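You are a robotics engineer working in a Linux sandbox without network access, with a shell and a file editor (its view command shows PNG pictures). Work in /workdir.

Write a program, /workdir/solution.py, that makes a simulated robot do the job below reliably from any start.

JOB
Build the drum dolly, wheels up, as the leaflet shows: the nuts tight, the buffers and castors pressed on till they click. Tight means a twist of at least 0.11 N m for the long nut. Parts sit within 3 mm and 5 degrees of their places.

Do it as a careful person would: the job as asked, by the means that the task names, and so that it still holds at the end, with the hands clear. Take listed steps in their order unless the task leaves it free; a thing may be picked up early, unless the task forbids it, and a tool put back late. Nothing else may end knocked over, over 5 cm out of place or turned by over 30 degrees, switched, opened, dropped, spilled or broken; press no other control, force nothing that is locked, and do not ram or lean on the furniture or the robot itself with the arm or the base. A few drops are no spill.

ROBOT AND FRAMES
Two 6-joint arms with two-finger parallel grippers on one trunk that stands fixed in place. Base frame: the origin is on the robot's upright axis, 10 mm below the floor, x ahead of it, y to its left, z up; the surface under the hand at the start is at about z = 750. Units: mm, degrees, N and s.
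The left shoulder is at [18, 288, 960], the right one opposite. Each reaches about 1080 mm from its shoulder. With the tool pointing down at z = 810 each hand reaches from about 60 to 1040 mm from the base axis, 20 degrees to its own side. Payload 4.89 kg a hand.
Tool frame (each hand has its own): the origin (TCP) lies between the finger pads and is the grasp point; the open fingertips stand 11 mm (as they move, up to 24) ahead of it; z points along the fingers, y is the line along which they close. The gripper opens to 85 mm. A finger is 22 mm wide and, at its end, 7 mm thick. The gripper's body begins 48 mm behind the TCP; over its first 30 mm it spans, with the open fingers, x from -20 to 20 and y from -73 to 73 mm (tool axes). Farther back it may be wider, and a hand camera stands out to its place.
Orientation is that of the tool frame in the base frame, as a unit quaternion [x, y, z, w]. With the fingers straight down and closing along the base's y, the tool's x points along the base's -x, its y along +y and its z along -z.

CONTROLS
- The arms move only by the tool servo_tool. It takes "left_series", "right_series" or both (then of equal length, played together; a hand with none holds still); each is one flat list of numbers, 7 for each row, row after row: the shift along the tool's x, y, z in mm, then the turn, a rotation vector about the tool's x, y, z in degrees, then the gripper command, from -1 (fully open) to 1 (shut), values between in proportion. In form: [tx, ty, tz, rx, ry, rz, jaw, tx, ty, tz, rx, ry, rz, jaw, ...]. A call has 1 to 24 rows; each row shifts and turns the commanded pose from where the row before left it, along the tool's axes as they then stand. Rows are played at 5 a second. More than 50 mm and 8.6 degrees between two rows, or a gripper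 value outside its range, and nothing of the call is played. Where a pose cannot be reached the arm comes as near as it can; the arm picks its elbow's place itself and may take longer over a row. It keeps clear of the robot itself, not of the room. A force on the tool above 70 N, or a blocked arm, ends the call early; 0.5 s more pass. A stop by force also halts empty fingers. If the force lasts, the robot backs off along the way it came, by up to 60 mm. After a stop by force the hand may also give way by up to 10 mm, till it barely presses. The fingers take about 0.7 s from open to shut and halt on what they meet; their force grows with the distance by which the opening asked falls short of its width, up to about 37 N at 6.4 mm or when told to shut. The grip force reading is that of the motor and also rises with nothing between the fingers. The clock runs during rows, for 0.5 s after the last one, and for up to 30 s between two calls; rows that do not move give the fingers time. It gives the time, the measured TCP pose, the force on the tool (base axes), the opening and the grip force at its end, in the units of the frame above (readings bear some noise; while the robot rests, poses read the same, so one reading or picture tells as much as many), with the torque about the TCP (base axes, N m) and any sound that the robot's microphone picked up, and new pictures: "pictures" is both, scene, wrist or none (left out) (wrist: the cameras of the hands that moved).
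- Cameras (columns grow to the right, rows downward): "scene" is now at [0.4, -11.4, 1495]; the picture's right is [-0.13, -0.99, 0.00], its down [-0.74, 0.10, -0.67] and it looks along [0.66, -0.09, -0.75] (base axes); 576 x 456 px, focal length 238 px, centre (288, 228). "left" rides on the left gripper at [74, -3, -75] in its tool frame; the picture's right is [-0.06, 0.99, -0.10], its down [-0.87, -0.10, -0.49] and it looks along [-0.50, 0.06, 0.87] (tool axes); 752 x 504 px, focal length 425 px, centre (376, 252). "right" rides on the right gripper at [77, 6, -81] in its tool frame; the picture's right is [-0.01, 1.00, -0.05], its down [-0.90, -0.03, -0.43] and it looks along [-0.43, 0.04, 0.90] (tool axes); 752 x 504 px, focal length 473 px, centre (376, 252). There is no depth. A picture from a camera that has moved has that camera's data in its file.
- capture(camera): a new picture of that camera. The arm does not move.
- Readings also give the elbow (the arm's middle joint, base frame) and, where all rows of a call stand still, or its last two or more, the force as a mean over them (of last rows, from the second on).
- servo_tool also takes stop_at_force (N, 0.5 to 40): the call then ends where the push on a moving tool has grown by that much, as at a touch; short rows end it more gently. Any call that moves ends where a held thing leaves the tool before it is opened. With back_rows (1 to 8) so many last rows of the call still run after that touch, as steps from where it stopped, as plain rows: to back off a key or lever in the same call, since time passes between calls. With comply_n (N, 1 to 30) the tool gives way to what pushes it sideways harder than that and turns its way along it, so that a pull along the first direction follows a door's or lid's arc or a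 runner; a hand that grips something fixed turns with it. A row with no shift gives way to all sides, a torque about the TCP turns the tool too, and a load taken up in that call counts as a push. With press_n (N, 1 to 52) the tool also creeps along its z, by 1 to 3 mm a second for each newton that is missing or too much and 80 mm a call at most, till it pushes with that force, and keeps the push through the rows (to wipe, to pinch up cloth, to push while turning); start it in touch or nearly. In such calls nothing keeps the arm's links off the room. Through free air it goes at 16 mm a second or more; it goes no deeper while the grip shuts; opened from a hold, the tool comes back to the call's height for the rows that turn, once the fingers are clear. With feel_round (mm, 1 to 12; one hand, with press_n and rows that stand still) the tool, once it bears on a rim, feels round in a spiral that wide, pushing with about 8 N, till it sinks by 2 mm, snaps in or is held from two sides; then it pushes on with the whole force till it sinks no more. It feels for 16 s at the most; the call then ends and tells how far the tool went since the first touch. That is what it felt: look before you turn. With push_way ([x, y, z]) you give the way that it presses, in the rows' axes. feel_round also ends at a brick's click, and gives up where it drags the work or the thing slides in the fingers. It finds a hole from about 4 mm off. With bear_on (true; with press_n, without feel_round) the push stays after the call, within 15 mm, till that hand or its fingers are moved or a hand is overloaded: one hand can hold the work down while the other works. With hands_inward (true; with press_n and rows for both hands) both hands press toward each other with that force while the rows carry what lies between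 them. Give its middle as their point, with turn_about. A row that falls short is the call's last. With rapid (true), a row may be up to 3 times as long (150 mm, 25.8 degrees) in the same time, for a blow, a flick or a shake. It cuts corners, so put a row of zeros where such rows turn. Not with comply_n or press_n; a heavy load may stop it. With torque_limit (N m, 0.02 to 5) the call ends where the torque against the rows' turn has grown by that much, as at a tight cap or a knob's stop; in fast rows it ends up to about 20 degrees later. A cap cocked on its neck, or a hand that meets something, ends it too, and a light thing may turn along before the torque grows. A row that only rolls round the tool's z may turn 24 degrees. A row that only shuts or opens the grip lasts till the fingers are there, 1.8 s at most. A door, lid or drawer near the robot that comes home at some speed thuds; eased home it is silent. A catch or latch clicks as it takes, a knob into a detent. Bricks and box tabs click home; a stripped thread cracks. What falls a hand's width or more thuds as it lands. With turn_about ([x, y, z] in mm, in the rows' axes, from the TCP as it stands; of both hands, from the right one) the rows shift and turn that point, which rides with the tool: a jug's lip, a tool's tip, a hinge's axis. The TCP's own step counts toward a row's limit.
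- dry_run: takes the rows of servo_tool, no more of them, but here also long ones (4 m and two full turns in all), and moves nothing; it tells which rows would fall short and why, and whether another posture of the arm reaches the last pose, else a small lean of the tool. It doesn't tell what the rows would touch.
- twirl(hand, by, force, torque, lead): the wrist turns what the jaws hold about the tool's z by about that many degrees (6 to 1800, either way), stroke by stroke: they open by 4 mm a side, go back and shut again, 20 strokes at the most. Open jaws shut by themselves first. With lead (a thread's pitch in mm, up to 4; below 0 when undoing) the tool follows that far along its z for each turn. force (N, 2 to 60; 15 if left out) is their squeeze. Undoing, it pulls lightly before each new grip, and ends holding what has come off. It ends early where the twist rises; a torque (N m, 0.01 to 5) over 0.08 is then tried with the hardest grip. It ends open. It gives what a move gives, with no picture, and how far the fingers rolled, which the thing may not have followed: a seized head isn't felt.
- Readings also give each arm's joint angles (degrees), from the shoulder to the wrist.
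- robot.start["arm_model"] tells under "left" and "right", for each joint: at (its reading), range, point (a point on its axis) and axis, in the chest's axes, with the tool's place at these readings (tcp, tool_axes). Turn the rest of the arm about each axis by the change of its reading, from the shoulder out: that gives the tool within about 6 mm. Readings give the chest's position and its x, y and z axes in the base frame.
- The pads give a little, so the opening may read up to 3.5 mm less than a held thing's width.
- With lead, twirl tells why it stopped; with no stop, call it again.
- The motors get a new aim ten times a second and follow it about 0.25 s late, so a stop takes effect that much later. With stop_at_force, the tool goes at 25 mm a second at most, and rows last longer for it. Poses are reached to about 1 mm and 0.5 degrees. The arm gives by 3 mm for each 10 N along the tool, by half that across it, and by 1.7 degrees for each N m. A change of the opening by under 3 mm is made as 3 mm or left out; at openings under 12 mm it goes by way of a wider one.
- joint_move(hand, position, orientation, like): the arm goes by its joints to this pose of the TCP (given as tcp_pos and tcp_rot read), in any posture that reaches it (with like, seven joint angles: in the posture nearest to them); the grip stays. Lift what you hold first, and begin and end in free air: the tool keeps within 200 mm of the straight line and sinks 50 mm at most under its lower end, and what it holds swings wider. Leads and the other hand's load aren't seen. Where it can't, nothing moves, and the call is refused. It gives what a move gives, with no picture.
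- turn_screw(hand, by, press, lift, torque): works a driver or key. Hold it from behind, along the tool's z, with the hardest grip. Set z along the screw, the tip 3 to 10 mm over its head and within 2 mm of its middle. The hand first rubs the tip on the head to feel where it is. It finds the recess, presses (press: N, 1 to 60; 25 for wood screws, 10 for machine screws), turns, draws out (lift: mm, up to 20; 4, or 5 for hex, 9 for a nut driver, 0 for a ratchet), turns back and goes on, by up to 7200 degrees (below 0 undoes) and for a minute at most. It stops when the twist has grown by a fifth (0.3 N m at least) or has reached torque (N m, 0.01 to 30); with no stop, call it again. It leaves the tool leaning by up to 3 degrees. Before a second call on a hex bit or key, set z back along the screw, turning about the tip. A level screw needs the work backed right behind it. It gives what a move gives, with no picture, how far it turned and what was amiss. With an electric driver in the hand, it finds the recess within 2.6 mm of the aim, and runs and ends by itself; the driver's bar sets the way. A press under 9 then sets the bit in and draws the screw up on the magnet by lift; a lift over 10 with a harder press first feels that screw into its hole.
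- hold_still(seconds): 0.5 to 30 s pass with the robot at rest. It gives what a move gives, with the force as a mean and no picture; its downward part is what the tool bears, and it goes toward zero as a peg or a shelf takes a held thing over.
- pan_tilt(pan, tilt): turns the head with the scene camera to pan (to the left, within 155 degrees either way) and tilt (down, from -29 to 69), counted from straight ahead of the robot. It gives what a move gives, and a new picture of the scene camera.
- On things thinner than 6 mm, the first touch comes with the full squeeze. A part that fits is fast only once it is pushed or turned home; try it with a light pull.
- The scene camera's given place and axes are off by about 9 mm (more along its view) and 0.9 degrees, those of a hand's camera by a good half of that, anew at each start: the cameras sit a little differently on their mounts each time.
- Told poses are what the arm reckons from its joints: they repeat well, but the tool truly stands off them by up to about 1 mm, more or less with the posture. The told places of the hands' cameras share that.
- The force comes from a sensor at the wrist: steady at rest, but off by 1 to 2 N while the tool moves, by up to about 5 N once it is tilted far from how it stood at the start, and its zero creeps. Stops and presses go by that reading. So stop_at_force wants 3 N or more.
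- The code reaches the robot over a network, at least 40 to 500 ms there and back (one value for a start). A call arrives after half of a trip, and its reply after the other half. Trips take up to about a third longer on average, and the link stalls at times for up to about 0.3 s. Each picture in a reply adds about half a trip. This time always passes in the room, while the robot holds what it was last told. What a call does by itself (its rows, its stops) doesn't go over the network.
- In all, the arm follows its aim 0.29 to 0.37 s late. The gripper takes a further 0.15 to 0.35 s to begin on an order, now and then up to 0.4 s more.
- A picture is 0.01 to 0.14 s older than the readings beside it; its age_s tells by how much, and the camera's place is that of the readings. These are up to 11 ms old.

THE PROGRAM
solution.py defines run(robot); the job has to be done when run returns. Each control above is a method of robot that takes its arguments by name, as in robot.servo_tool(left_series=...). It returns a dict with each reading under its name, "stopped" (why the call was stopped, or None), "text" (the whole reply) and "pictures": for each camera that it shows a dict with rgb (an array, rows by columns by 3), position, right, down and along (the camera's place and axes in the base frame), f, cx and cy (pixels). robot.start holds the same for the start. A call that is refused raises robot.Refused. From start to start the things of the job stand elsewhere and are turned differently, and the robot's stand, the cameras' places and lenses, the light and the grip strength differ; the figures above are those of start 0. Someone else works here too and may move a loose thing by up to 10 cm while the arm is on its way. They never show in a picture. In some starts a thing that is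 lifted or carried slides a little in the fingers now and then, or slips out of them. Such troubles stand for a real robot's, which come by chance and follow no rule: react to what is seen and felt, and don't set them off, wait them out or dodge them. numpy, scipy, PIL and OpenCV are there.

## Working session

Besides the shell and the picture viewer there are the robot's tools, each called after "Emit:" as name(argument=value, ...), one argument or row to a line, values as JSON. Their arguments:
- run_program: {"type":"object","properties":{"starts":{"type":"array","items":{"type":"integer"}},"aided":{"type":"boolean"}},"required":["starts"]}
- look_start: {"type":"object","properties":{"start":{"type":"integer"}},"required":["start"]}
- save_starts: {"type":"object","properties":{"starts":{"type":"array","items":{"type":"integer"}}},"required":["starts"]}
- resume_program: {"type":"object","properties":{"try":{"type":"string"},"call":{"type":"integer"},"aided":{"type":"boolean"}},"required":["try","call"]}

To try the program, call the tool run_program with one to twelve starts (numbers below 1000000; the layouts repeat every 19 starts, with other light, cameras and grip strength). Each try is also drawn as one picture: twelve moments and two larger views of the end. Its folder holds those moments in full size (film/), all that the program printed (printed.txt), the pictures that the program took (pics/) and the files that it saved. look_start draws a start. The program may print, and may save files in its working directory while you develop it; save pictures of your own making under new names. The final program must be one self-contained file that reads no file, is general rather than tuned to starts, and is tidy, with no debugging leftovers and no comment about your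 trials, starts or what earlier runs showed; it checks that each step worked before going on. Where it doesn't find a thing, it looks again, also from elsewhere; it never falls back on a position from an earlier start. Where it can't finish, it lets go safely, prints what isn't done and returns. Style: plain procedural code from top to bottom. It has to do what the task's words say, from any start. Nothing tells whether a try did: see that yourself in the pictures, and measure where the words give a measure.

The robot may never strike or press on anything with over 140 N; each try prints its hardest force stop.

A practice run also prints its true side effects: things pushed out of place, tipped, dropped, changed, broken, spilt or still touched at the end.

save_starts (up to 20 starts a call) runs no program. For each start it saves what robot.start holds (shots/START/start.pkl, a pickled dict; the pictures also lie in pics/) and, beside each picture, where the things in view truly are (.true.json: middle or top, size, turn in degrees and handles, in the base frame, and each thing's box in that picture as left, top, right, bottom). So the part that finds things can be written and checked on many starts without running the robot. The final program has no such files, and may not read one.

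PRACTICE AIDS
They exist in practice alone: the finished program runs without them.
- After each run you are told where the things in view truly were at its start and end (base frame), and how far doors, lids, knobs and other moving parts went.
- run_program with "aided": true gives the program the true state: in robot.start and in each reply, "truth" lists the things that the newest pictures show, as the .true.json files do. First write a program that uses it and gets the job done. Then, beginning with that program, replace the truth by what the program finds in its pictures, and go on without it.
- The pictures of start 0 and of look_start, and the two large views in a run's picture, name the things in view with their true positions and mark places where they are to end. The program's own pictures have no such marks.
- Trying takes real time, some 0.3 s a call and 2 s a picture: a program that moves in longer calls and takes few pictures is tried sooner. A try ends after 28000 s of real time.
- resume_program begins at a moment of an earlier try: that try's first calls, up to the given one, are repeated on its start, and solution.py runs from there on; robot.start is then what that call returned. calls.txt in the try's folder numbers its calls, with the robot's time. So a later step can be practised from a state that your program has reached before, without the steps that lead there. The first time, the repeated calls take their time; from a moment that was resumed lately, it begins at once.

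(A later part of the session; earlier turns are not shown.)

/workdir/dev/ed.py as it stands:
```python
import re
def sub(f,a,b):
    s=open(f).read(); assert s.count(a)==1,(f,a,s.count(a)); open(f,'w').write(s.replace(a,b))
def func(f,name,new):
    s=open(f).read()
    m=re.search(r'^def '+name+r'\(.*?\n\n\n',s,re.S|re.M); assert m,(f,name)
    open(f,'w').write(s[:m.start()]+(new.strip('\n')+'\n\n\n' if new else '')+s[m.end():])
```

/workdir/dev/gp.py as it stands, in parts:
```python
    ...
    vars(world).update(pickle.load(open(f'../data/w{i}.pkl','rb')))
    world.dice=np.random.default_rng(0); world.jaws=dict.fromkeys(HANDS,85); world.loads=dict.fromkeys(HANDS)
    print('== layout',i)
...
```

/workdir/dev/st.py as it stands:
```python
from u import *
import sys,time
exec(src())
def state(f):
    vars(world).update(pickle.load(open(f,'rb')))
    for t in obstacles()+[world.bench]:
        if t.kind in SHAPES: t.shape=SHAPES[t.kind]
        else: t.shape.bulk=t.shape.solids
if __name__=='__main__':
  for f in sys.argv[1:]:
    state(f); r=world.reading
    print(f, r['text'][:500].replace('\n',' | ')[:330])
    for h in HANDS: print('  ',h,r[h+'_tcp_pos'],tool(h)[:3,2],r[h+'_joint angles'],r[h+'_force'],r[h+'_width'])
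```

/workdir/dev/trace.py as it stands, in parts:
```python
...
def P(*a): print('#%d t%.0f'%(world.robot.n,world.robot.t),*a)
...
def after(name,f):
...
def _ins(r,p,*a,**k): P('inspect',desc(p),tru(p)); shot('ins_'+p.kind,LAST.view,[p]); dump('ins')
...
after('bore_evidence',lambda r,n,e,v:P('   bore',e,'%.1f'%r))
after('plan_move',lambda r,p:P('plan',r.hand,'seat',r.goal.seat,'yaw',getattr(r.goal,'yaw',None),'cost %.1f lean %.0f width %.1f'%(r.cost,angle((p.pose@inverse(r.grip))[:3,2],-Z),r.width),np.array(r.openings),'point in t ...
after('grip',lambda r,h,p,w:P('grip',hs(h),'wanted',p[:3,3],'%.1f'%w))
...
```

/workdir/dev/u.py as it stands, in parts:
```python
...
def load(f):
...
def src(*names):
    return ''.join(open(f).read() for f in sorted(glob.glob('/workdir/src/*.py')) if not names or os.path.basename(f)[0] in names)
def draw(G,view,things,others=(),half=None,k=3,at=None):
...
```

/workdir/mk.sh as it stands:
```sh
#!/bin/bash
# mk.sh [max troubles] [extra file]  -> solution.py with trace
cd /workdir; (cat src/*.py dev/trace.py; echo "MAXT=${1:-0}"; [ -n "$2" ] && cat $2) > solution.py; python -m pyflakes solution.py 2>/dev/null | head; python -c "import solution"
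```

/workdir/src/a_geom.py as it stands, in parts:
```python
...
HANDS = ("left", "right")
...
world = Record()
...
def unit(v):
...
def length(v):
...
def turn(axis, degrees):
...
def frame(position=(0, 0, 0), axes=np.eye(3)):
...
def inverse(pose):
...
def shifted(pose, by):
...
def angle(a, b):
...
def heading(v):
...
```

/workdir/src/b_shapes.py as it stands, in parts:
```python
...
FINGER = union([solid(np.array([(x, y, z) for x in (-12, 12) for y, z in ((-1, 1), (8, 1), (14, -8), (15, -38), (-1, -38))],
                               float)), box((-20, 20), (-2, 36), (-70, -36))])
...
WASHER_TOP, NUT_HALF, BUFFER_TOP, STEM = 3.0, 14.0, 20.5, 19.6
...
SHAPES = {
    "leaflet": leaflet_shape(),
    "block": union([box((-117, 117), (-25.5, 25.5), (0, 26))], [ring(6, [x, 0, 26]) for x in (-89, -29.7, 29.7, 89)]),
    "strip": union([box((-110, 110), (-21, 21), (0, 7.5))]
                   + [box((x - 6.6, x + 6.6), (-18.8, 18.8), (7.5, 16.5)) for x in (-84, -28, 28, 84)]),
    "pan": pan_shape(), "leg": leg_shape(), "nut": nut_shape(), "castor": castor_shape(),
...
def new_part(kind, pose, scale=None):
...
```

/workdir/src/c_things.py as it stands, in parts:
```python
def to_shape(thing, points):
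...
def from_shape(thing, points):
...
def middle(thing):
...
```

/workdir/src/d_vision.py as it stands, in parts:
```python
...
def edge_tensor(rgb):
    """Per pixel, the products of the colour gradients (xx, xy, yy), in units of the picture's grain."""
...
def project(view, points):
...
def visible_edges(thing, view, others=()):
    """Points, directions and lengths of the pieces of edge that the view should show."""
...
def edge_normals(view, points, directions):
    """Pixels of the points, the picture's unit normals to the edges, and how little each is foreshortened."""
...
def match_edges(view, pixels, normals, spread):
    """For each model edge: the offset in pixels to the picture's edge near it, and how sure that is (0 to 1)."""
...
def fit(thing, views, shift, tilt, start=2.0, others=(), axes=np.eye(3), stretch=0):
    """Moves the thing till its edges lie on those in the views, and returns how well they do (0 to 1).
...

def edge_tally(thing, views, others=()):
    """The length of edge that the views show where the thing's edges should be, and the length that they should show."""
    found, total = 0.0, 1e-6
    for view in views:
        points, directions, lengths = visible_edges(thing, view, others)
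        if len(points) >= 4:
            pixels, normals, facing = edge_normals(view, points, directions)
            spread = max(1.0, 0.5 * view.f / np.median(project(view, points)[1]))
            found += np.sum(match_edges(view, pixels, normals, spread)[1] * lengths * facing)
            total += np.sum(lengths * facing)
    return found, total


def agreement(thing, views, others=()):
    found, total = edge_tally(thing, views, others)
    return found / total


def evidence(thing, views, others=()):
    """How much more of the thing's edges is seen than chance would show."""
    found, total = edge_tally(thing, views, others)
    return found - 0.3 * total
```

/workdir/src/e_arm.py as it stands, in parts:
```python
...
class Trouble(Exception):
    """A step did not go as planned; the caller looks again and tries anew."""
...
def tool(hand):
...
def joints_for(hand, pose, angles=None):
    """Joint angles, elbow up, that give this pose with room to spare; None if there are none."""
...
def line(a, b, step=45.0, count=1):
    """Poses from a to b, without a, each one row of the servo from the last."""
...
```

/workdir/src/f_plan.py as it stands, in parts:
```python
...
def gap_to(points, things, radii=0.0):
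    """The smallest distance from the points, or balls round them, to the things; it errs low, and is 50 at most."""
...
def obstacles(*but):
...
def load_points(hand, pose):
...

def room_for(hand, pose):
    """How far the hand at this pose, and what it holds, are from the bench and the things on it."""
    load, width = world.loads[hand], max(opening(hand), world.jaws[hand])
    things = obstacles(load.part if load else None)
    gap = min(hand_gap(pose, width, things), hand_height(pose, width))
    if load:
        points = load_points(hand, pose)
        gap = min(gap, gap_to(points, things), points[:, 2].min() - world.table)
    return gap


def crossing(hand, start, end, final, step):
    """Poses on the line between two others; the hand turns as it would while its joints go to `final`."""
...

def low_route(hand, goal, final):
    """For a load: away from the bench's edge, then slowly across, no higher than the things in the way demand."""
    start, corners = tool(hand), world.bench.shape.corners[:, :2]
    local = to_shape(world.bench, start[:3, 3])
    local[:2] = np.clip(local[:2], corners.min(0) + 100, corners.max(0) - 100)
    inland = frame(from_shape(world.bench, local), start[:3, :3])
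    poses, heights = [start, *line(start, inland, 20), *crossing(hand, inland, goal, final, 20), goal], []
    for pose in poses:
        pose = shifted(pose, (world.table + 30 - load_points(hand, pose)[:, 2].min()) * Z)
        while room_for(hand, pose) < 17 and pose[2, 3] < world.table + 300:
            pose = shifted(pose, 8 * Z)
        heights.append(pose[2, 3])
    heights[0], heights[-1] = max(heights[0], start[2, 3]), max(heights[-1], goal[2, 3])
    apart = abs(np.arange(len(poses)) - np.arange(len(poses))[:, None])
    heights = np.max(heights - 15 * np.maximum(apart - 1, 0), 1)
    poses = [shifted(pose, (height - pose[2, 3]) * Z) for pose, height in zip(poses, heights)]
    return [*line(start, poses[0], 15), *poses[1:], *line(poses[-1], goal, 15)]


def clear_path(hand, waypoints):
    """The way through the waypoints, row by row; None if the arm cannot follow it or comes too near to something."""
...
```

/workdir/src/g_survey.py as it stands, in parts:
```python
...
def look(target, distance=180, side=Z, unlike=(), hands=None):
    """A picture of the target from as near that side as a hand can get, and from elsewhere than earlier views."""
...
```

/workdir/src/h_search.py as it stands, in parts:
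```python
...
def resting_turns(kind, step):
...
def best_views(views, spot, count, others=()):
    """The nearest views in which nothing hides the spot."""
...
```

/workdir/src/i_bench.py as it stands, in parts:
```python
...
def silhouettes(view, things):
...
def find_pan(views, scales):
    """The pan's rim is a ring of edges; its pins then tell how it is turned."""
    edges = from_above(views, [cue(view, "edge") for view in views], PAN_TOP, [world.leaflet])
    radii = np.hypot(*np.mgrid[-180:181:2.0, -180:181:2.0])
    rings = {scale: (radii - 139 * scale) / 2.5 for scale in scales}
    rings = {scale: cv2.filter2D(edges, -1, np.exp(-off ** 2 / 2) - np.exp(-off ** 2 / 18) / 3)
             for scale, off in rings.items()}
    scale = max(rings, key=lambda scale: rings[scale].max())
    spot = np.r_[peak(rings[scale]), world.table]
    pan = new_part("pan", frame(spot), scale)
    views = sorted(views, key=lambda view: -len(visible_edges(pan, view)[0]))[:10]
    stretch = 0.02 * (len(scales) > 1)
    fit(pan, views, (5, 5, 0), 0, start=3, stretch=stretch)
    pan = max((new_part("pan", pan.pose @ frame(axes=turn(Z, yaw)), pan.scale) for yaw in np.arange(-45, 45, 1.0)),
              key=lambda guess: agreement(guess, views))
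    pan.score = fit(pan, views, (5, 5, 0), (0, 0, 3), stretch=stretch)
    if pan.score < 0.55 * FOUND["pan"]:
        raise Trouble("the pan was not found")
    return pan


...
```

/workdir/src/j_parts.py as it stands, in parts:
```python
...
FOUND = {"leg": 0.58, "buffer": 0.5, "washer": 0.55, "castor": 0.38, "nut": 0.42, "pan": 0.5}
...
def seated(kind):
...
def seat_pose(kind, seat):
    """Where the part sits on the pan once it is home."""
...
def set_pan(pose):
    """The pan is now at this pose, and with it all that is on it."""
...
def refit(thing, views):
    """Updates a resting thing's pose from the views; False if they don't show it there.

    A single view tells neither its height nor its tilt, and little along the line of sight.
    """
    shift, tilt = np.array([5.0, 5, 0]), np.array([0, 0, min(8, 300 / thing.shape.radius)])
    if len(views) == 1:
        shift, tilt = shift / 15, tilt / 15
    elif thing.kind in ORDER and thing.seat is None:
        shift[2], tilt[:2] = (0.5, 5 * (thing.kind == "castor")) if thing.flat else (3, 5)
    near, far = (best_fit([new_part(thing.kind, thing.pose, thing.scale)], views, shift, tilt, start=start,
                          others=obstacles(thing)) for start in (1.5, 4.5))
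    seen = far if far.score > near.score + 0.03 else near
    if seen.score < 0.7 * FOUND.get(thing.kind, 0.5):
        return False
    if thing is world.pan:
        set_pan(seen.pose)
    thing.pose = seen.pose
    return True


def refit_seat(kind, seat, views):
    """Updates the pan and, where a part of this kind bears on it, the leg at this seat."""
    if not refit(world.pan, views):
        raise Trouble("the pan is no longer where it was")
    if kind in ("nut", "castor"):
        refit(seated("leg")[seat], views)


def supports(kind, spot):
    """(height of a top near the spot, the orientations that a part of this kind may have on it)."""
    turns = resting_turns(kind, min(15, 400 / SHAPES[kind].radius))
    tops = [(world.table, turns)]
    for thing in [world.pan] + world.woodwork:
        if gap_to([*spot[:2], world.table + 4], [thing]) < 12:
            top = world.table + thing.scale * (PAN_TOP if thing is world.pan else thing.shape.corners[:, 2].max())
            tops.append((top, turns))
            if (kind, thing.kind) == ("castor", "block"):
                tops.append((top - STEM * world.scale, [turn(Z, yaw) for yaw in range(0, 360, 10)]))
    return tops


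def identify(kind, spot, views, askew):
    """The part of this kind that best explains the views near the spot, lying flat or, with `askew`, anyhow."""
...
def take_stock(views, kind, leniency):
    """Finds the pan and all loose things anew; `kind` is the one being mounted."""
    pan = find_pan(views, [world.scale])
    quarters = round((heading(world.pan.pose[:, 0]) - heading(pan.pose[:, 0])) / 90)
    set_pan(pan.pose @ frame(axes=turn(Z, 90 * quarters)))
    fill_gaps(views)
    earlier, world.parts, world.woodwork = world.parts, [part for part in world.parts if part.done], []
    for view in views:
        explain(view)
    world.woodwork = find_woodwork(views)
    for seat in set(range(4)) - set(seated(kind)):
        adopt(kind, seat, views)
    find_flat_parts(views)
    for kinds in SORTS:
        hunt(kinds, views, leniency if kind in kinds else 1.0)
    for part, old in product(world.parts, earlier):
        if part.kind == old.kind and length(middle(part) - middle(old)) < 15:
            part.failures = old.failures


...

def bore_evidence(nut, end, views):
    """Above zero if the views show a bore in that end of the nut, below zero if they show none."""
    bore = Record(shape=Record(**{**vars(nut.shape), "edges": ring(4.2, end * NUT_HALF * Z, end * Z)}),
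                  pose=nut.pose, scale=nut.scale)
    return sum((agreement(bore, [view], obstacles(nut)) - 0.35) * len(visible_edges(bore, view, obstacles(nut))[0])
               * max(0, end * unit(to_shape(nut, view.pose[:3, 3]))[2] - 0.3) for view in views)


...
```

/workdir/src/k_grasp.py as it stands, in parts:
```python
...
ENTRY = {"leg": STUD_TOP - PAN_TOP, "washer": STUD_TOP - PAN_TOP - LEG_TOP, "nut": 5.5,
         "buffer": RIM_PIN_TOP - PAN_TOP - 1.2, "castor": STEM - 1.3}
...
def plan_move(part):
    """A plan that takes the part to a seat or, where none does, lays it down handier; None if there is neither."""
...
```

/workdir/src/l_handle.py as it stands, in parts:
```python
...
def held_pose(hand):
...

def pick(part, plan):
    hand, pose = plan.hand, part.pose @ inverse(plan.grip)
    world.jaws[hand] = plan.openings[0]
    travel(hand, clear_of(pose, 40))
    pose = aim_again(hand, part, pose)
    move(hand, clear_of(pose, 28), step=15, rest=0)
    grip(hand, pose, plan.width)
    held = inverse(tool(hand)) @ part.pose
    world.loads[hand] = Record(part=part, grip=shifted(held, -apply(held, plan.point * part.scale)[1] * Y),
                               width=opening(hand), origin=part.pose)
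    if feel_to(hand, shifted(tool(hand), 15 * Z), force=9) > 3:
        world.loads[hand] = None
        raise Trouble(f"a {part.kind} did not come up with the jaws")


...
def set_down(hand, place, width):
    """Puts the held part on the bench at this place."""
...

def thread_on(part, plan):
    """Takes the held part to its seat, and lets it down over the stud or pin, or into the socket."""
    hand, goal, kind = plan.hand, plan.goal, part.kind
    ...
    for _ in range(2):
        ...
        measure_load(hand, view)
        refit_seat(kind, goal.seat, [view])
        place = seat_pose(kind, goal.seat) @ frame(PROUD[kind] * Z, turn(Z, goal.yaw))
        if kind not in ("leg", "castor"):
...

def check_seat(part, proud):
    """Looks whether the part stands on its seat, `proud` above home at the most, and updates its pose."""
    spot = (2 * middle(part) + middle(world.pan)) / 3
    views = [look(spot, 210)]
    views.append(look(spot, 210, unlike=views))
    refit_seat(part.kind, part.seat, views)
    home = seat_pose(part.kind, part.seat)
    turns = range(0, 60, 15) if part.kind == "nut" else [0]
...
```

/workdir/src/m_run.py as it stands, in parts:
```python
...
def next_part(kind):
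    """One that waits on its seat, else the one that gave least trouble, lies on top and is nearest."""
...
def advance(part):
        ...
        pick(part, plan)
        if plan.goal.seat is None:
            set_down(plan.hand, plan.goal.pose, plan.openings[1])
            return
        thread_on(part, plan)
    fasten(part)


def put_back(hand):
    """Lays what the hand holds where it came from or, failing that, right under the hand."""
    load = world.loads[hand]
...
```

View /workdir/start0/pics/000_scene.png

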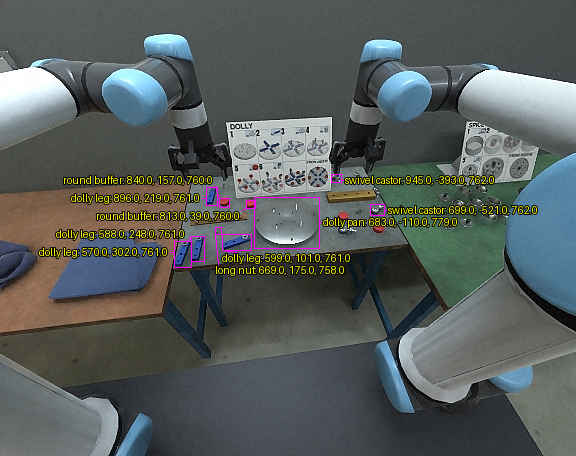

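```bash
cd /workdir && cp -r src src_019b && cat > /tmp/e1.py <<'EOF'
import sys; sys.path.insert(0,'/workdir/dev')
from ed import *
F='/workdir/src/'
# unused helpers
func(F+'d_vision.py','evidence','')
func(F+'d_vision.py','agreement','')
func(F+'d_vision.py','edge_tally','''
def agreement(thing, views, others=()):
    """The share of the thing's edges that the views show where they should be."""
    found, total = 0.0, 1e-6
    for view in views:
        points, directions, lengths = visible_edges(thing, view, others)
        if len(points) >= 4:
            pixels, normals, facing = edge_normals(view, points, directions)
            spread = max(1.0, 0.5 * view.f / np.median(project(view, points)[1]))
            found += np.sum(match_edges(view, pixels, normals, spread)[1] * lengths * facing)
            total += np.sum(lengths * facing)
    return found / total
''')
# routes
sub(F+'f_plan.py','def room_for(hand, pose):','def room_for(hand, pose, but=()):')
sub(F+'f_plan.py','things = obstacles(load.part if load else None)','things = obstacles(load.part if load else None, *but)')
func(F+'f_plan.py','low_route','''
def round_leaflet(spot):
    """Spots that lead from one beside the leaflet to the bench in front of it, beginning with that one."""
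    x, y, z = to_shape(world.leaflet, spot)
    if x < 0 or abs(y) < 180:
        return [spot]
    y = np.sign(y) * max(abs(y), 270)
    return [spot, *from_shape(world.leaflet, [[x, y, z], [-30, y, z]])]


def low_route(hand, goal, final):
    """For a load: round the leaflet, in from the bench's edge and slowly across, no higher than things demand."""
    start, corners = tool(hand), world.bench.shape.corners[:, :2]
    outward, inward = round_leaflet(start[:3, 3]), round_leaflet(goal[:3, 3])[::-1]
    local = to_shape(world.bench, outward[-1])
    local[:2] = np.clip(local[:2], corners.min(0) + 100, corners.max(0) - 100)
    poses, heights = [start], []
    for spot in [*outward[1:], from_shape(world.bench, local)]:
        poses += line(poses[-1], frame(spot, start[:3, :3]), 20)
    poses += crossing(hand, poses[-1], frame(inward[0]), final, 20) + [frame(inward[0], goal[:3, :3])]
    for spot in inward[1:]:
        poses += line(poses[-1], frame(spot, goal[:3, :3]), 20)
    for pose in poses:
        pose = shifted(pose, (world.table + 30 - load_points(hand, pose)[:, 2].min()) * Z)
        while room_for(hand, pose, (world.leaflet, world.wall)) < 17:
            pose = shifted(pose, 8 * Z)
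        heights.append(pose[2, 3])
    heights[0], heights[-1] = max(heights[0], start[2, 3]), max(heights[-1], goal[2, 3])
    apart = abs(np.arange(len(poses)) - np.arange(len(poses))[:, None])
    heights = np.max(heights - 15 * np.maximum(apart - 1, 0), 1)
    poses = [shifted(pose, (height - pose[2, 3]) * Z) for pose, height in zip(poses, heights)]
    return [*line(start, poses[0], 15), *poses[1:], *line(poses[-1], goal, 15)]
''')
# tops
func(F+'i_bench.py','explain','''
def tops():
    """The things on which a loose part may lie; the legs count among them once all are on."""
    legs = [part for part in world.parts if part.kind == "leg" and part.done]
    return [world.pan, *world.woodwork] + legs * (len(legs) == 4)


def explain(view):
    """Blanks out the known parts, and the edges of the things on which others may lie."""
    mask = silhouettes(view, view.screens + obstacles(world.wall, *tops()))
    for thing in [world.bench, *tops()]:
        points, directions, lengths = visible_edges(thing, view)
        ends = [project(view, points + side * directions * lengths[:, None])[0] for side in (-0.5, 0.5)]
        cv2.polylines(mask, np.stack(ends, 1).round().astype(np.int32), False, 1, 7)
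    view.unexplained = 1 - mask
''')
sub(F+'i_bench.py','if pan.score < 0.55 * FOUND["pan"]:','if pan.score < 0.4 * FOUND["pan"]:')
func(F+'j_parts.py','supports','''
def supports(kind, spot):
    """The heights of the tops near the spot, each with the orientations that a part of this kind may have on it."""
    turns = resting_turns(kind, min(15, 400 / SHAPES[kind].radius))
    levels = {world.table: turns}
    for thing in tops():
        for body in thing.shape.solids:
            top = from_shape(thing, body.corners)[:, 2].max().round(1)
            if body.radius > 18 and gap_to([*spot[:2], top - 2], [thing]) < 12:
                levels[top] = turns
                if (kind, thing.kind) == ("castor", "block"):
                    levels[top - STEM * world.scale] = [turn(Z, yaw) for yaw in range(0, 360, 10)]
    return levels.items()
''')
sub(F+'j_parts.py','''    pan = find_pan(views, [world.scale])
    quarters = round((heading(world.pan.pose[:, 0]) - heading(pan.pose[:, 0])) / 90)
    set_pan(pan.pose @ frame(axes=turn(Z, 90 * quarters)))
''','''    if not refit(world.pan, best_views(views, middle(world.pan), 10)):
        pan = find_pan(views, [world.scale])
        quarters = round((heading(world.pan.pose[:, 0]) - heading(pan.pose[:, 0])) / 90)
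        set_pan(pan.pose @ frame(axes=turn(Z, 90 * quarters)))
''')
# grazing view of the seat
sub(F+'l_handle.py','''        refit_seat(kind, goal.seat, [view])
        place =''','''        if overlooks_seat(plan):
            refit_seat(kind, goal.seat, [view])
        place =''')
sub(F+'l_handle.py','''def thread_on(part, plan):''','''def overlooks_seat(plan):
    """Whether the hand's camera will look down on the seat steeply enough to measure it, with the part over it."""
    eye = shifted(plan.goal.pose, plan.goal.rise * Z) @ inverse(plan.grip) @ world.cameras[plan.hand]
    return angle(eye[:3, 3] - plan.goal.pose[:3, 3], Z) < OVERLOOK


def view_seat(kind, seat, hands=None):
    """Measures the seat anew from two sides, and returns those views."""
    spot = (2 * middle(new_part(kind, seat_pose(kind, seat))) + middle(world.pan)) / 3
    views = [look(spot, 210, hands=hands)]
    views.append(look(spot, 210, unlike=views, hands=hands))
    refit_seat(kind, seat, views)
    return views


def thread_on(part, plan):''')
sub(F+'l_handle.py','''    spot = (2 * middle(part) + middle(world.pan)) / 3
    views = [look(spot, 210)]
    views.append(look(spot, 210, unlike=views))
    refit_seat(part.kind, part.seat, views)
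''','''    views = view_seat(part.kind, part.seat)
''')
sub(F+'m_run.py','''        pick(part, plan)
        if plan.goal.seat is None:
            set_down(plan.hand, plan.goal.pose, plan.openings[1])
            return
        thread_on(part, plan)
''','''        if plan.goal.seat is None:
            pick(part, plan)
            set_down(plan.hand, plan.goal.pose, plan.openings[1])
            return
        if not overlooks_seat(plan):
            view_seat(part.kind, plan.goal.seat, [plan.hand])
        pick(part, plan)
        thread_on(part, plan)
''')
EOF
python /tmp/e1.py && cd dev && cat > /tmp/el.py <<'EOF'
import sys; sys.path.insert(0,'/workdir/dev')
from st import *
rows=[]
for f in sorted(glob.glob('/workdir/runs/019_*/w*_load.pkl')):
    state(f)
    h=[h for h in HANDS if world.loads[h]][0]; part=world.loads[h].part
    if part.kind not in('nut','castor'): continue
    v=world.dv; v.tensor=edge_tensor(v.rgb)
    for s in v.screens: s.shape=FINGER
    hp=held_pose(h); part.pose=hp
    seat=hp[:3,3]-Z*(ENTRY[part.kind]*world.scale+22)
    a=angle(v.pose[:3,3]-seat,Z)
    if a<35: continue
    p=new_part('pan',world.pan.pose); sc=fit(p,[v],np.array([5,5,0])/15,(0,0,2/15),start=1.5,others=obstacles(world.pan))
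    rows.append((a,sc,length(p.pose[:3,3]-world.pan.pose[:3,3]),part.kind,f[14:]))
for r in sorted(rows): print('%.0f %.2f %.1f %s %s'%r)
EOF
export OMP_NUM_THREADS=1 OPENBLAS_NUM_THREADS=1; python /tmp/el.py | awk '{printf "%s %s %s %s | ", $1,$2,$3,substr($4,1,1)} NR%8==0{print ""}'
```

```text
51 0.63 0.4 c | 55 0.59 0.7 c | 58 0.50 0.2 c | 59 0.46 0.6 c | 60 0.48 0.3 c | 60 0.59 0.5 c | 62 0.62 0.3 c | 63 0.79 0.1 c | 
63 0.54 0.2 c | 63 0.60 0.3 c | 63 0.47 0.1 c | 64 0.29 0.2 c | 65 0.23 0.6 n | 65 0.51 0.3 c | 65 0.49 0.3 c | 65 0.67 0.3 c | 
67 0.46 1.3 n | 67 0.59 0.7 c | 70 0.39 0.4 n | 71 0.52 0.9 n | 71 0.59 0.6 n | 72 0.63 0.4 n | 72 0.40 1.4 n | 73 0.58 0.8 n | 
74 0.48 0.4 n | 75 0.57 0.2 n | 75 0.14 0.8 n | 75 0.50 0.4 n | 76 0.18 0.5 n | 76 0.49 1.2 n | 78 0.15 0.3 n | 78 0.13 0.1 n | 
79 0.44 0.7 n | 86 0.42 0.5 n | 87 0.32 0.5 n | 87 0.41 0.1 n | 87 0.27 0.3 n | 88 0.35 0.3 n | 88 0.35 0.2 n | 88 0.39 0.5 n | 
```

```bash
cd /workdir && cat > /tmp/e2.py <<'EOF'
import sys; sys.path.insert(0,'/workdir/dev')
from ed import *
F='/workdir/src/'
sub(F+'l_handle.py','< OVERLOOK','< 50')
sub(F+'l_handle.py','''        if overlooks_seat(plan):
            refit_seat(kind, goal.seat, [view])
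''','''        if not refit_seat(kind, goal.seat, [view]) and overlooks_seat(plan):
            raise Trouble("the pan is no longer where it was")
''')
sub(F+'l_handle.py','''    refit_seat(kind, seat, views)
    return views''','''    if not refit_seat(kind, seat, views):
        raise Trouble("the pan is no longer where it was")
    return views''')
sub(F+'l_handle.py','steeply enough to measure it, with the part over it','steeply enough to be sure of it, with the part over it')
func(F+'j_parts.py','refit_seat','''
def refit_seat(kind, seat, views):
    """Updates the pan and, where a part of this kind bears on it, the leg at this seat; False if the pan is gone."""
    if not refit(world.pan, views):
        return False
    if kind in ("nut", "castor"):
        refit(seated("leg")[seat], views)
    return True
''')
sub(F+'j_parts.py','''    shift, tilt = np.array([5.0, 5, 0]), np.array([0, 0, min(8, 300 / thing.shape.radius)])
    if len(views) == 1:
        shift, tilt = shift / 15, tilt / 15
''','''    shift, tilt, axes = np.array([5.0, 5, 0]), np.array([0, 0, min(8, 300 / thing.shape.radius)]), np.eye(3)
    if len(views) == 1:
        sight = unit(views[0].pose[:3, 3] - middle(thing))
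        shift, tilt, axes = shift * [sight[2] ** 2, 1, 0] / 15, tilt / 15, turn(Z, heading(sight))
''')
sub(F+'j_parts.py','''                          others=obstacles(thing)) for start''','''                          others=obstacles(thing), axes=axes) for start''')
sub('/workdir/dev/trace.py',"after('plan_move',lambda r,p:P('plan',r.hand,","after('plan_move',lambda r,p:P('plan NONE') if not r else P('plan',r.hand,")
sub('/workdir/dev/gp.py',"    world.dice=","    for t in obstacles()+[world.bench]:\n        if t.kind in SHAPES: t.shape=SHAPES[t.kind]; t.moves=0; t.failures=0\n        else: t.shape.bulk=t.shape.solids\n    world.dice=")
EOF
python /tmp/e2.py; cd dev; export OMP_NUM_THREADS=1 OPENBLAS_NUM_THREADS=1; (python gp.py 0 1 2 3 4 5 6 7 8 9 > /tmp/gpa.txt 2>&1 &) ; python gp.py 10 11 12 13 14 15 16 17 18 > /tmp/gpb.txt 2>&1; sleep 20; cat /tmp/gpa.txt /tmp/gpb.txt | grep -v "washer\|buffer" | cut -c1-200; grep -c "BENCH\|NONE" /tmp/gp?.txt
```

```text
== layout 0
   leg l3 2 L0(0s) | l0 3 L0(0s) | l2 4 L0(0s) | l1 4 L0(0s)
   nut l0 15 L45(0s) | r3 15 L38(0s) | lBENCH@958,163 13 L17(5s) | l2 12 L45(0s)
   castor r0 14 L38 y0(0s) | r1 15 L45 y0(0s) | rBENCH@810,-558 5 L2(3s) | r2 14 L45 y0(0s) | rBENCH@944,-392 13 L23(10s) | r3 17 L60 y0(1s)
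== layout 1
   leg l3 2 L0(0s) | l2 3 L0(0s) | l0 3 L0(0s) | l1 3 L0(0s)
   nut l3 14 L38(0s) | l0 15 L45(0s) | l2 16 L38(0s) | l1 15 L45(0s)
   castor r3 12 L52 y0(0s) | l0 19 L45 y0(1s) | r2 15 L45 y0(0s) | r1 18 L45 y0(1s)
== layout 2
   leg l3 2 L0(0s) | l0 2 L0(0s) | l1 4 L0(0s) | l2 4 L0(0s)
   nut r0 14 L45(0s) | l3 14 L45(0s) | l2 19 L38(1s) | l1 14 L38(0s)
   castor r1 13 L45 y0(0s) | r2 17 L30 y0(1s) | rBENCH@873,-179 8 L0(4s) | r0 18 L45 y30(1s) | r3 22 L38 y60(1s)
== layout 3
   leg l3 3 L0(0s) | l2 2 L0(0s) | l1 2 L0(0s) | l0 2 L0(0s)
   nut r0 15 L45(0s) | l3 15 L45(0s) | l2 15 L38(0s) | lBENCH@891,224 5 L0(1s) | l1 14 L45(0s)
   castor r0 13 L45 y0(0s) | r2 14 L45 y0(0s) | r1 20 L38 y0(1s) | r3 20 L45 y30(1s)
== layout 4
   leg l2 2 L0(0s) | l1 3 L0(0s) | l0 2 L0(0s) | l3 9 L0(2s)
   nut l3 15 L45(0s) | r0 14 L45(0s) | l2 15 L45(0s) | lBENCH@809,254 2 L0(0s) | l1 14 L38(0s)
   castor r0 13 L45 y0(0s) | r1 14 L45 y0(1s) | rBENCH@745,-291 15 L5(16s) | r2 13 L45 y0(0s) | rBENCH@925,-306 2 L1(2s) | r3 18 L45 y30(1s)
== layout 5
   leg l3 3 L0(0s) | l2 3 L0(0s) | l0 3 L0(0s) | l1 3 L0(0s)
   nut l3 16 L38(0s) | l2 15 L38(0s) | l0 16 L30(0s) | l1 15 L38(0s)
   castor r0 13 L45 y0(0s) | r1 16 L45 y0(1s) | r2 14 L45 y0(0s) | r3 19 L45 y90(1s)
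== layout 6
   leg l3 1 L0(0s) | l0 5 L0(2s) | l2 2 L0(0s) | l1 3 L0(0s)
   nut r0 15 L45(0s) | lBENCH@937,187 9 L7(3s) | l3 13 L45(0s) | lBENCH@979,252 6 L15(1s) | l2 14 L45(0s) | lBENCH@971,311 7 L15(1s) | l1 14 L45(0s)
   castor l0 19 L45 y0(1s) | r1 18 L38 y0(1s) | r2 15 L45 y0(1s) | rBENCH@829,-443 13 L5(13s) | r3 18 L45 y60(1s)
== layout 7
   leg l3 1 L0(0s) | l0 2 L0(0s) | l2 2 L0(0s) | l1 5 L0(1s)
   nut l3 14 L45(0s) | l2 14 L38(0s) | l1 15 L45(0s) | rBENCH@891,-389 9 L15(3s) | r0 14 L38(0s)
   castor r2 19 L38 y0(1s) | r0 14 L45 y0(0s) | r1 15 L38 y0(1s) | rBENCH@810,-502 5 L5(2s) | r3 16 L52 y0(1s)
== layout 8
   leg l3 1 L0(0s) | l0 2 L0(0s) | l2 2 L0(0s) | l1 2 L0(0s)
   nut r3 14 L45(0s) | r0 17 L45(0s) | l2 14 L45(0s) | lBENCH@994,228 8 L15(2s) | l1 14 L45(0s)
   castor r2 14 L45 y0(0s) | r0 13 L45 y0(0s) | r1 13 L45 y0(0s) | r3 20 L45 y60(1s)
== layout 9
   leg l3 7 L0(6s) | l2 2 L0(0s) | l0 3 L0(0s) | l1 6 L0(1s)
   nut l3 15 L45(0s) | r0 14 L45(0s) | l2 14 L38(0s) | lBENCH@920,344 7 L15(2s) | l1 14 L38(0s)
   castor r2 13 L45 y0(0s) | r0 16 L38 y0(1s) | rBENCH@823,-244 4 L2(3s) | r1 13 L45 y0(0s) | rBENCH@905,-307 4 L2(2s) | l3 15 L45 y0(0s)
== layout 10
   leg l3 3 L0(0s) | l0 2 L0(0s) | l2 2 L0(0s) | l1 5 L0(0s)
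   nut l3 15 L45(0s) | l2 14 L38(0s) | lBENCH@789,372 8 L23(2s) | r1 15 L30(0s) | l0 14 L45(0s)
   castor r0 13 L45 y0(1s) | r1 15 L38 y0(0s) | rBENCH@676,-307 12 L1(11s) | r2 12 L45 y0(0s) | r3 23 L45 y90(1s)
== layout 11
   leg l2 2 L0(0s) | l1 2 L0(0s) | l3 1 L0(0s) | l0 2 L0(0s)
   nut r3 14 L45(0s) | r1 14 L45(0s) | l2 15 L45(0s) | lBENCH@858,311 5 L0(1s) | l0 14 L38(0s)
   castor r3 1 L2 y0(0s) | r2 18 L45 y0(1s) | rBENCH@914,-325 7 L15(4s) | r0 13 L45 y0(0s) | rBENCH@897,-435 2 L1(2s) | r1 13 L45 y0(0s)
== layout 12
   leg l2 2 L0(0s) | l0 2 L0(0s) | l3 2 L0(0s) | l1 4 L0(0s)
   nut r0 14 L45(0s) | r1 15 L45(0s) | r2 14 L45(0s) | lBENCH@1053,320 9 L30(2s) | r3 14 L45(0s)
   castor r2 13 L45 y0(0s) | rBENCH@914,-237 3 L3(3s) | l0 16 L45 y0(1s) | rBENCH@861,-380 12 L4(12s) | r1 13 L45 y0(0s) | rBENCH@900,-314 0 L1(2s) | r3 18 L45 y-90(1s)
== layout 13
   leg l2 4 L0(1s) | l3 2 L0(0s) | l0 2 L0(0s) | l1 5 L0(0s)
   nut l3 15 L30(0s) | l2 15 L38(0s) | l0 1 L0(0s) | l1 16 L30(0s)
   castor r0 15 L38 y0(0s) | r1 14 L45 y0(0s) | rBENCH@828,-366 5 L1(3s) | r2 13 L45 y0(0s) | rBENCH@944,-231 7 L15(3s) | r3 20 L45 y60(1s)
== layout 14
   leg l3 2 L0(0s) | l2 2 L0(0s) | l1 2 L0(0s) | l0 2 L0(0s)
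   nut r0 16 L45(0s) | l2 15 L45(0s) | r3 16 L45(1s) | lBENCH@917,222 9 L23(2s) | l1 14 L38(0s)
   castor r2 14 L45 y0(0s) | r0 31 L0 y-90(47s) | rBENCH@997,-298 6 L15(2s) | r1 14 L45 y0(0s) | r3 21 L45 y60(1s)
== layout 15
   leg l2 3 L0(1s) | l0 2 L0(0s) | l1 2 L0(0s) | l3 3 L0(0s)
   nut r1 15 L30(0s) | r0 15 L30(0s) | lBENCH@867,203 9 L23(2s) | l3 15 L38(1s) | l2 15 L38(0s)
   castor r0 14 L52 y0(0s) | r2 14 L45 y0(0s) | rBENCH@697,-243 12 L0(13s) | r3 17 L45 y30(1s) | r1 14 L45 y0(0s)
== layout 16
   leg l3 1 L0(0s) | l2 2 L0(0s) | l0 2 L0(0s) | l1 2 L0(0s)
   nut l3 14 L38(0s) | l0 14 L38(0s) | lBENCH@943,240 14 L17(6s) | l2 12 L38(0s) | l1 15 L38(0s)
   castor r0 12 L45 y0(0s) | r1 13 L45 y0(0s) | rBENCH@963,-314 7 L15(3s) | r2 12 L45 y0(0s) | rBENCH@955,-419 2 L2(2s) | r3 18 L45 y60(1s)
== layout 17
   leg l3 2 L0(0s) | l2 2 L0(0s) | l0 2 L0(0s) | l1 2 L0(0s)
   nut l3 1 L0(0s) | l0 16 L45(0s) | l2 17 L45(0s) | l1 15 L38(0s)
   castor r0 12 L45 y0(0s) | rBENCH@655,-145 4 L0(2s) | r2 12 L45 y0(0s) | rBENCH@755,-368 10 L0(8s) | r1 13 L45 y0(0s) | rBENCH@891,-194 6 L15(3s) | r3 18 L45 y60(1s)
== layout 18
   leg l3 2 L0(0s) | l2 2 L0(0s) | l1 3 L0(0s) | l0 3 L0(0s)
   nut l3 14 L38(0s) | lBENCH@806,147 6 L0(1s) | l0 15 L30(0s) | l2 15 L38(0s) | lBENCH@946,253 5 L0(1s) | l1 14 L45(0s)
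   castor r0 1 L0 y0(0s) | r2 14 L45 y0(0s) | rBENCH@770,-473 10 L0(7s) | r1 15 L45 y0(0s) | rBENCH@920,-348 2 L1(2s) | r3 20 L45 y60(1s)
/tmp/gpa.txt:13
/tmp/gpb.txt:16
```

```bash
cd /workdir/dev && ls ../runs/019_start13/w09* ../runs/019_start8/w0[56]* ../runs/019_start6/w12*; cat > /tmp/t3.py <<'EOF'
import sys; sys.path.insert(0,'/workdir/dev')
from st import *
def sim(f,kind):
    state(f)
    for p in world.parts: p.moves=0
    part=next_part(kind); print(f,middle(part),part.pose[:3,2],part.failures,to_shape(world.leaflet,middle(part))); part.failures=0
    t=time.time(); plan=plan_move(part)
    if not plan: print('NONE'); return
    hand=plan.hand; pose=part.pose@inverse(plan.grip)
    print(hand,plan.goal.seat,'cost %.1f'%plan.cost,plan.point,plan.width,pose[:3,2],'t %.0f'%(time.time()-t))
    pose=shifted(pose,15*Z)
    world.reading[hand+'_tcp_pos']=pose[:3,3]; world.reading[hand+'_tcp_rot']=Rotation.from_matrix(pose[:3,:3]).as_quat(); world.reading[hand+'_joint angles']=joints_for(hand,pose); world.reading[hand+'_width']=plan.width; world.jaws[hand]=0
    world.loads[hand]=Record(part=part,grip=plan.grip)
    goal=shifted(plan.goal.pose,plan.goal.rise*Z)@inverse(plan.grip)
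    r=low_route(hand,goal,joints_for(hand,goal)); print(np.array([to_shape(world.leaflet,p[:3,3]) for p in r]).round().T, bool(clear_path(hand,r)))
for f in sorted(glob.glob('../runs/019_start13/w09*_ins.pkl'))[-1:]: sim(f,'castor')
for f in sorted(glob.glob('../runs/019_start8/w06[0-4]*_ins.pkl'))[-1:]: sim(f,'nut')
for f in sorted(glob.glob('../runs/019_start6/w12*_ins.pkl'))[-1:]: sim(f,'castor')
EOF
export OMP_NUM_THREADS=1 OPENBLAS_NUM_THREADS=1; python /tmp/t3.py
```

```text
../runs/019_start13/w0948_stock.pkl
../runs/019_start13/w0952_ins.pkl
../runs/019_start13/w0956_ins.pkl
../runs/019_start13/w0972_ins.pkl
../runs/019_start13/w0982_trouble.pkl
../runs/019_start6/w1205_load.pkl
../runs/019_start6/w1225_done.pkl
../runs/019_start6/w1229_ins.pkl
../runs/019_start6/w1233_trouble.pkl
../runs/019_start8/w0526_stock.pkl
../runs/019_start8/w0530_ins.pkl
../runs/019_start8/w0545_ins.pkl
../runs/019_start8/w0559_ins.pkl
../runs/019_start8/w0573_ins.pkl
../runs/019_start8/w0587_ins.pkl
../runs/019_start8/w0601_ins.pkl
../runs/019_start8/w0605_ins.pkl
../runs/019_start8/w0612_ins.pkl
../runs/019_start8/w0622_load.pkl
../runs/019_start8/w0644_done.pkl
../runs/019_start8/w0649_ins.pkl
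../runs/019_start8/w0653_trouble.pkl
../runs/019_start13/w0972_ins.pkl [ 614.46 -138.47  749.4 ] [-0.85  0.52 -0.08] 1 [-243.53 -176.93   11.54]
left 3 cost 17.5 [11.5  0.  33.9] 39.00455973833957 [ 0.61 -0.36 -0.71] t 1
[[-260. -260. -260. -260. -248. -236. -228. -220. -212. -205. -197. -189. -181. -174. -166. -158. -150. -143. -135. -127. -119. -112. -104.  -96.  -88.  -81.
   -73.  -65.  -57.  -50.  -50.]
 [-169. -169. -169. -169. -169. -169. -163. -158. -152. -147. -141. -136. -130. -125. -119. -113. -108. -102.  -97.  -91.  -86.  -80.  -75.  -69.  -64.  -58.
   -53.  -47.  -42.  -36.  -36.]
 [  51.   64.   77.   90.   97.  106.  108.  110.  112.  113.  113.  113.  109.  109.  107.  109.  111.  113.  115.  115.  115.  110.  110.  112.  119.  119.
   119.  119.  118.  118.  118.]] True
../runs/019_start8/w0649_ins.pkl [ 578.01 -225.84  754.63] [-0.   -0.01 -1.  ] 2 [-328.95 -232.44   14.69]
right None cost 13.8 [0 0 2] 17.71748479788178 [-0.35  0.62 -0.71] t 33
[[-320. -307. -294. -295. -296. -297. -298. -298. -299. -300. -301. -302. -302. -303. -304. -305. -306. -306. -307. -308. -309. -310. -310. -311. -312. -313.
  -314. -314. -315. -316. -317. -318. -318. -319. -320. -321. -321.]
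 [-245. -245. -245. -242. -239. -236. -233. -231. -228. -225. -222. -219. -216. -213. -210. -207. -204. -201. -199. -196. -193. -190. -187. -184. -181. -178.
  -175. -172. -170. -167. -164. -161. -158. -155. -152. -149. -149.]
 [  60.   60.   60.   61.   61.   62.   62.   63.   63.   63.   63.   63.   63.   72.   72.   72.   72.   63.   71.   71.   71.   71.   70.   70.   61.   60.
    60.   59.   59.   59.   58.   58.   58.   67.   67.   67.   65.]] True
../runs/019_start6/w1229_ins.pkl [ 829.33 -443.4   754.44] [ 0.57  0.82 -0.06] 0 [ -22.04 -341.43   11.83]
right None cost 13.3 [ 5.3  0.  25.5] 64.36158080487883 [ 0.   -0.04 -1.  ] t 12
[[ -12.  -12.  -12.  -12.  -19.  -27.  -34.  -42.  -49.  -57.  -64.  -71.  -79.  -86.  -94. -101. -109. -116. -124. -131. -138. -146. -153. -161. -161.]
 [-335. -335. -335. -320. -320. -319. -319. -319. -319. -319. -319. -318. -318. -318. -318. -318. -318. -317. -317. -317. -317. -317. -317. -316. -316.]
 [  45.   54.   64.   64.   64.   64.   64.   64.   64.   64.   64.   64.   64.   64.   64.   64.   64.   64.   64.   64.   56.   49.   55.   55.   55.]] True
```

```bash
cd /workdir && ./mk.sh 7
```

```text
(no output)
```

Emit:
run_program(
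  starts=[2,3,14,15,16,17,18,6,8,10,11,12],
  aided=true,
)

```text
start 2: the program ran to its end; ended at 2620 s after 1011 calls; force stops 0; side effects: none; picture: runs/020_start2/film.png
truly, at the start (base frame, mm): dolly pan middle [642.0, 73.0, 773.0], turned -94.0 degrees; dolly leg middle [605.0, 256.0, 754.0], turned 26.0 degrees; thick washer middle [709.0, 460.0, 762.0], turned -90.0 degrees; dolly leg middle [555.0, 320.0, 754.0], turned 19.0 degrees; thick washer middle [713.0, 401.0, 762.0], turned -91.0 degrees; dolly leg middle [537.0, 407.0, 754.0], turned -14.0 degrees; thick washer middle [712.0, 341.0, 762.0], turned 100.0 degrees; dolly leg middle [562.0, 510.0, 754.0], turned 2.0 degrees; thick washer middle [714.0, 282.0, 762.0], turned -94.0 degrees; long nut middle [765.0, 391.0, 750.0], turned -122.0 degrees; swivel castor middle [860.0, -260.0, 755.0], turned -84.0 degrees; round buffer middle [600.0, -108.0, 752.0], turned -35.0 degrees; long nut middle [525.0, -106.0, 750.0], turned -135.0 degrees; swivel castor middle [873.0, -180.0, 755.0], turned 72.0 degrees; round buffer middle [513.0, -353.0, 752.0], turned -85.0 degrees; long nut middle [655.0, 325.0, 750.0], turned 109.0 degrees
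truly, at the end (base frame, mm): dolly pan middle [638.0, 75.0, 773.0], turned -95.0 degrees; dolly leg middle [704.0, 128.0, 783.0], turned 39.0 degrees; dolly leg middle [692.0, 10.0, 783.0], turned -50.0 degrees; dolly leg middle [585.0, 139.0, 783.0], turned 130.0 degrees; thick washer middle [696.0, 123.0, 789.0], turned 113.0 degrees; dolly leg middle [574.0, 23.0, 783.0], turned -141.0 degrees; thick washer middle [686.0, 18.0, 789.0], turned -104.0 degrees; long nut middle [581.0, 28.0, 805.0], turned 174.0 degrees; swivel castor middle [742.0, 160.0, 813.0], turned 39.0 degrees; round buffer middle [650.0, 201.0, 782.0], turned 19.0 degrees; long nut middle [696.0, 123.0, 805.0], turned -121.0 degrees; swivel castor middle [724.0, -28.0, 813.0], turned -48.0 degrees; round buffer middle [764.0, 63.0, 782.0], turned -31.0 degrees; long nut middle [686.0, 18.0, 805.0], turned -151.0 degrees; swivel castor middle [536.0, -9.0, 813.0], turned -140.0 degrees; round buffer middle [513.0, 87.0, 782.0], turned -163.0 degrees
                                                                                                                                                                                                                                                                                                                                                                                                                                                                                                                                                                                                                                                                                                                                                                                                                                                                                                                                                                                                                                                                                                                                                                                                                                                                                                                                                                                                           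                                                                                                                                                                                                                                                                                                                                                                                                                                                                                                                                                                                                                                                                                                                                                                                                                                                                                                                                                                                                                                                                                                                                                   
#1011 t2620 END troubles 4 real 3218

start 3: the program ran to its end; ended at 2487 s after 838 calls; force stops 0; side effects: none; picture: runs/020_start3/film.png
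truly, at the start (base frame, mm): dolly pan middle [652.0, -49.0, 770.0], turned -79.0 degrees; dolly leg middle [498.0, 165.0, 752.0], turned -90.0 degrees; thick washer middle [693.0, 278.0, 760.0], turned -43.0 degrees; dolly leg middle [596.0, 133.0, 752.0], turned -146.0 degrees; thick washer middle [709.0, 230.0, 760.0], turned 102.0 degrees; dolly leg middle [601.0, 256.0, 752.0], turned 170.0 degrees; thick washer middle [726.0, 179.0, 760.0], turned -64.0 degrees; dolly leg middle [589.0, 324.0, 752.0], turned -8.0 degrees; thick washer middle [745.0, 127.0, 760.0], turned -69.0 degrees; long nut middle [576.0, -297.0, 749.0], turned 27.0 degrees; swivel castor middle [826.0, -378.0, 753.0], turned -84.0 degrees; round buffer middle [562.0, -535.0, 751.0], turned 87.0 degrees; long nut middle [808.0, 125.0, 749.0], turned -92.0 degrees; swivel castor middle [653.0, -451.0, 753.0], turned -114.0 degrees; round buffer middle [862.0, -487.0, 751.0], turned -41.0 degrees; long nut middle [804.0, 264.0, 749.0], turned -99.0 degrees
truly, at the end (base frame, mm): dolly pan middle [654.0, -50.0, 770.0], turned -79.0 degrees; dolly leg middle [720.0, -95.0, 780.0], turned -34.0 degrees; dolly leg middle [610.0, -116.0, 780.0], turned -124.0 degrees; dolly leg middle [588.0, -7.0, 780.0], turned 146.0 degrees; thick washer middle [712.0, -89.0, 785.0], turned -69.0 degrees; dolly leg middle [698.0, 15.0, 780.0], turned 56.0 degrees; long nut middle [693.0, 8.0, 800.0], turned 107.0 degrees; swivel castor middle [549.0, 20.0, 808.0], turned 146.0 degrees; round buffer middle [631.0, 67.0, 778.0], turned 159.0 degrees; long nut middle [615.0, -109.0, 800.0], turned -54.0 degrees; swivel castor middle [584.0, -155.0, 808.0], turned -123.0 degrees; round buffer middle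 [537.0, -73.0, 778.0], turned 29.0 degrees; long nut middle [712.0, -90.0, 800.0], turned 99.0 degrees; swivel castor middle [725.0, 54.0, 808.0], turned 56.0 degrees; round buffer middle [677.0, -167.0, 778.0], turned 9.0 degrees; long nut middle [595.0, -11.0, 800.0], turned -76.0 degrees
                                                                                                                                                                                                                                                                                                                                                                                                                                                                                                                                                                                                                                                                                                                                                                                                                                                                                                                                                                                                                                                                                                                                                                                                                                                                                                                                                                                                                                                                                                                                                                                                                                                                                                                                                                                                                                                                                                                                                                                                                                                                                                                                                                                           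                                                                                                                                                                                                                                                                                                                                                                    
#838 t2487 END troubles 2 real 2945

start 14: the program ran to its end; ended at 2125 s after 730 calls; force stops 0; side effects: none; picture: runs/020_start14/film.png
truly, at the start (base frame, mm): dolly pan middle [715.0, -77.0, 765.0], turned -82.0 degrees; dolly leg middle [693.0, 132.0, 747.0], turned 10.0 degrees; thick washer middle [775.0, 321.0, 752.0], turned -62.0 degrees; dolly leg middle [652.0, 189.0, 747.0], turned 169.0 degrees; thick washer middle [777.0, 259.0, 752.0], turned -82.0 degrees; dolly leg middle [564.0, 158.0, 747.0], turned -94.0 degrees; thick washer middle [783.0, 203.0, 752.0], turned 120.0 degrees; dolly leg middle [619.0, 341.0, 747.0], turned 162.0 degrees; thick washer middle [790.0, 140.0, 752.0], turned -83.0 degrees; long nut middle [917.0, 223.0, 743.0], turned -156.0 degrees; swivel castor middle [997.0, -299.0, 748.0], turned 42.0 degrees; round buffer middle [736.0, -285.0, 745.0], turned -172.0 degrees; long nut middle [648.0, -259.0, 743.0], turned -102.0 degrees; swivel castor middle [663.0, -453.0, 748.0], turned -85.0 degrees; round buffer middle [750.0, -392.0, 745.0], turned 96.0 degrees; long nut middle [702.0, -368.0, 743.0], turned -110.0 degrees
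truly, at the end (base frame, mm): dolly pan middle [714.0, -75.0, 765.0], turned -83.0 degrees; dolly leg middle [765.0, -9.0, 775.0], turned 52.0 degrees; thick washer middle [656.0, -31.0, 780.0], turned -77.0 degrees; dolly leg middle [664.0, -139.0, 775.0], turned -128.0 degrees; thick washer middle [759.0, -17.0, 780.0], turned -90.0 degrees; dolly leg middle [779.0, -125.0, 775.0], turned -38.0 degrees; thick washer middle [670.0, -132.0, 780.0], turned 120.0 degrees; dolly leg middle [649.0, -25.0, 775.0], turned 143.0 degrees; thick washer middle [772.0, -119.0, 780.0], turned -90.0 degrees; long nut middle [656.0, -30.0, 796.0], turned -60.0 degrees; swivel castor middle [818.0, -155.0, 804.0], turned -38.0 degrees; round buffer middle [837.0, -59.0, 774.0], turned -103.0 degrees; long nut middle [759.0, -17.0, 796.0], turned 89.0 degrees; swivel castor middle [635.0, -178.0, 804.0], turned -126.0 degrees; round buffer middle [699.0, 48.0, 774.0], turned 166.0 degrees; long nut middle [772.0, -119.0, 796.0], turned 92.0 degrees
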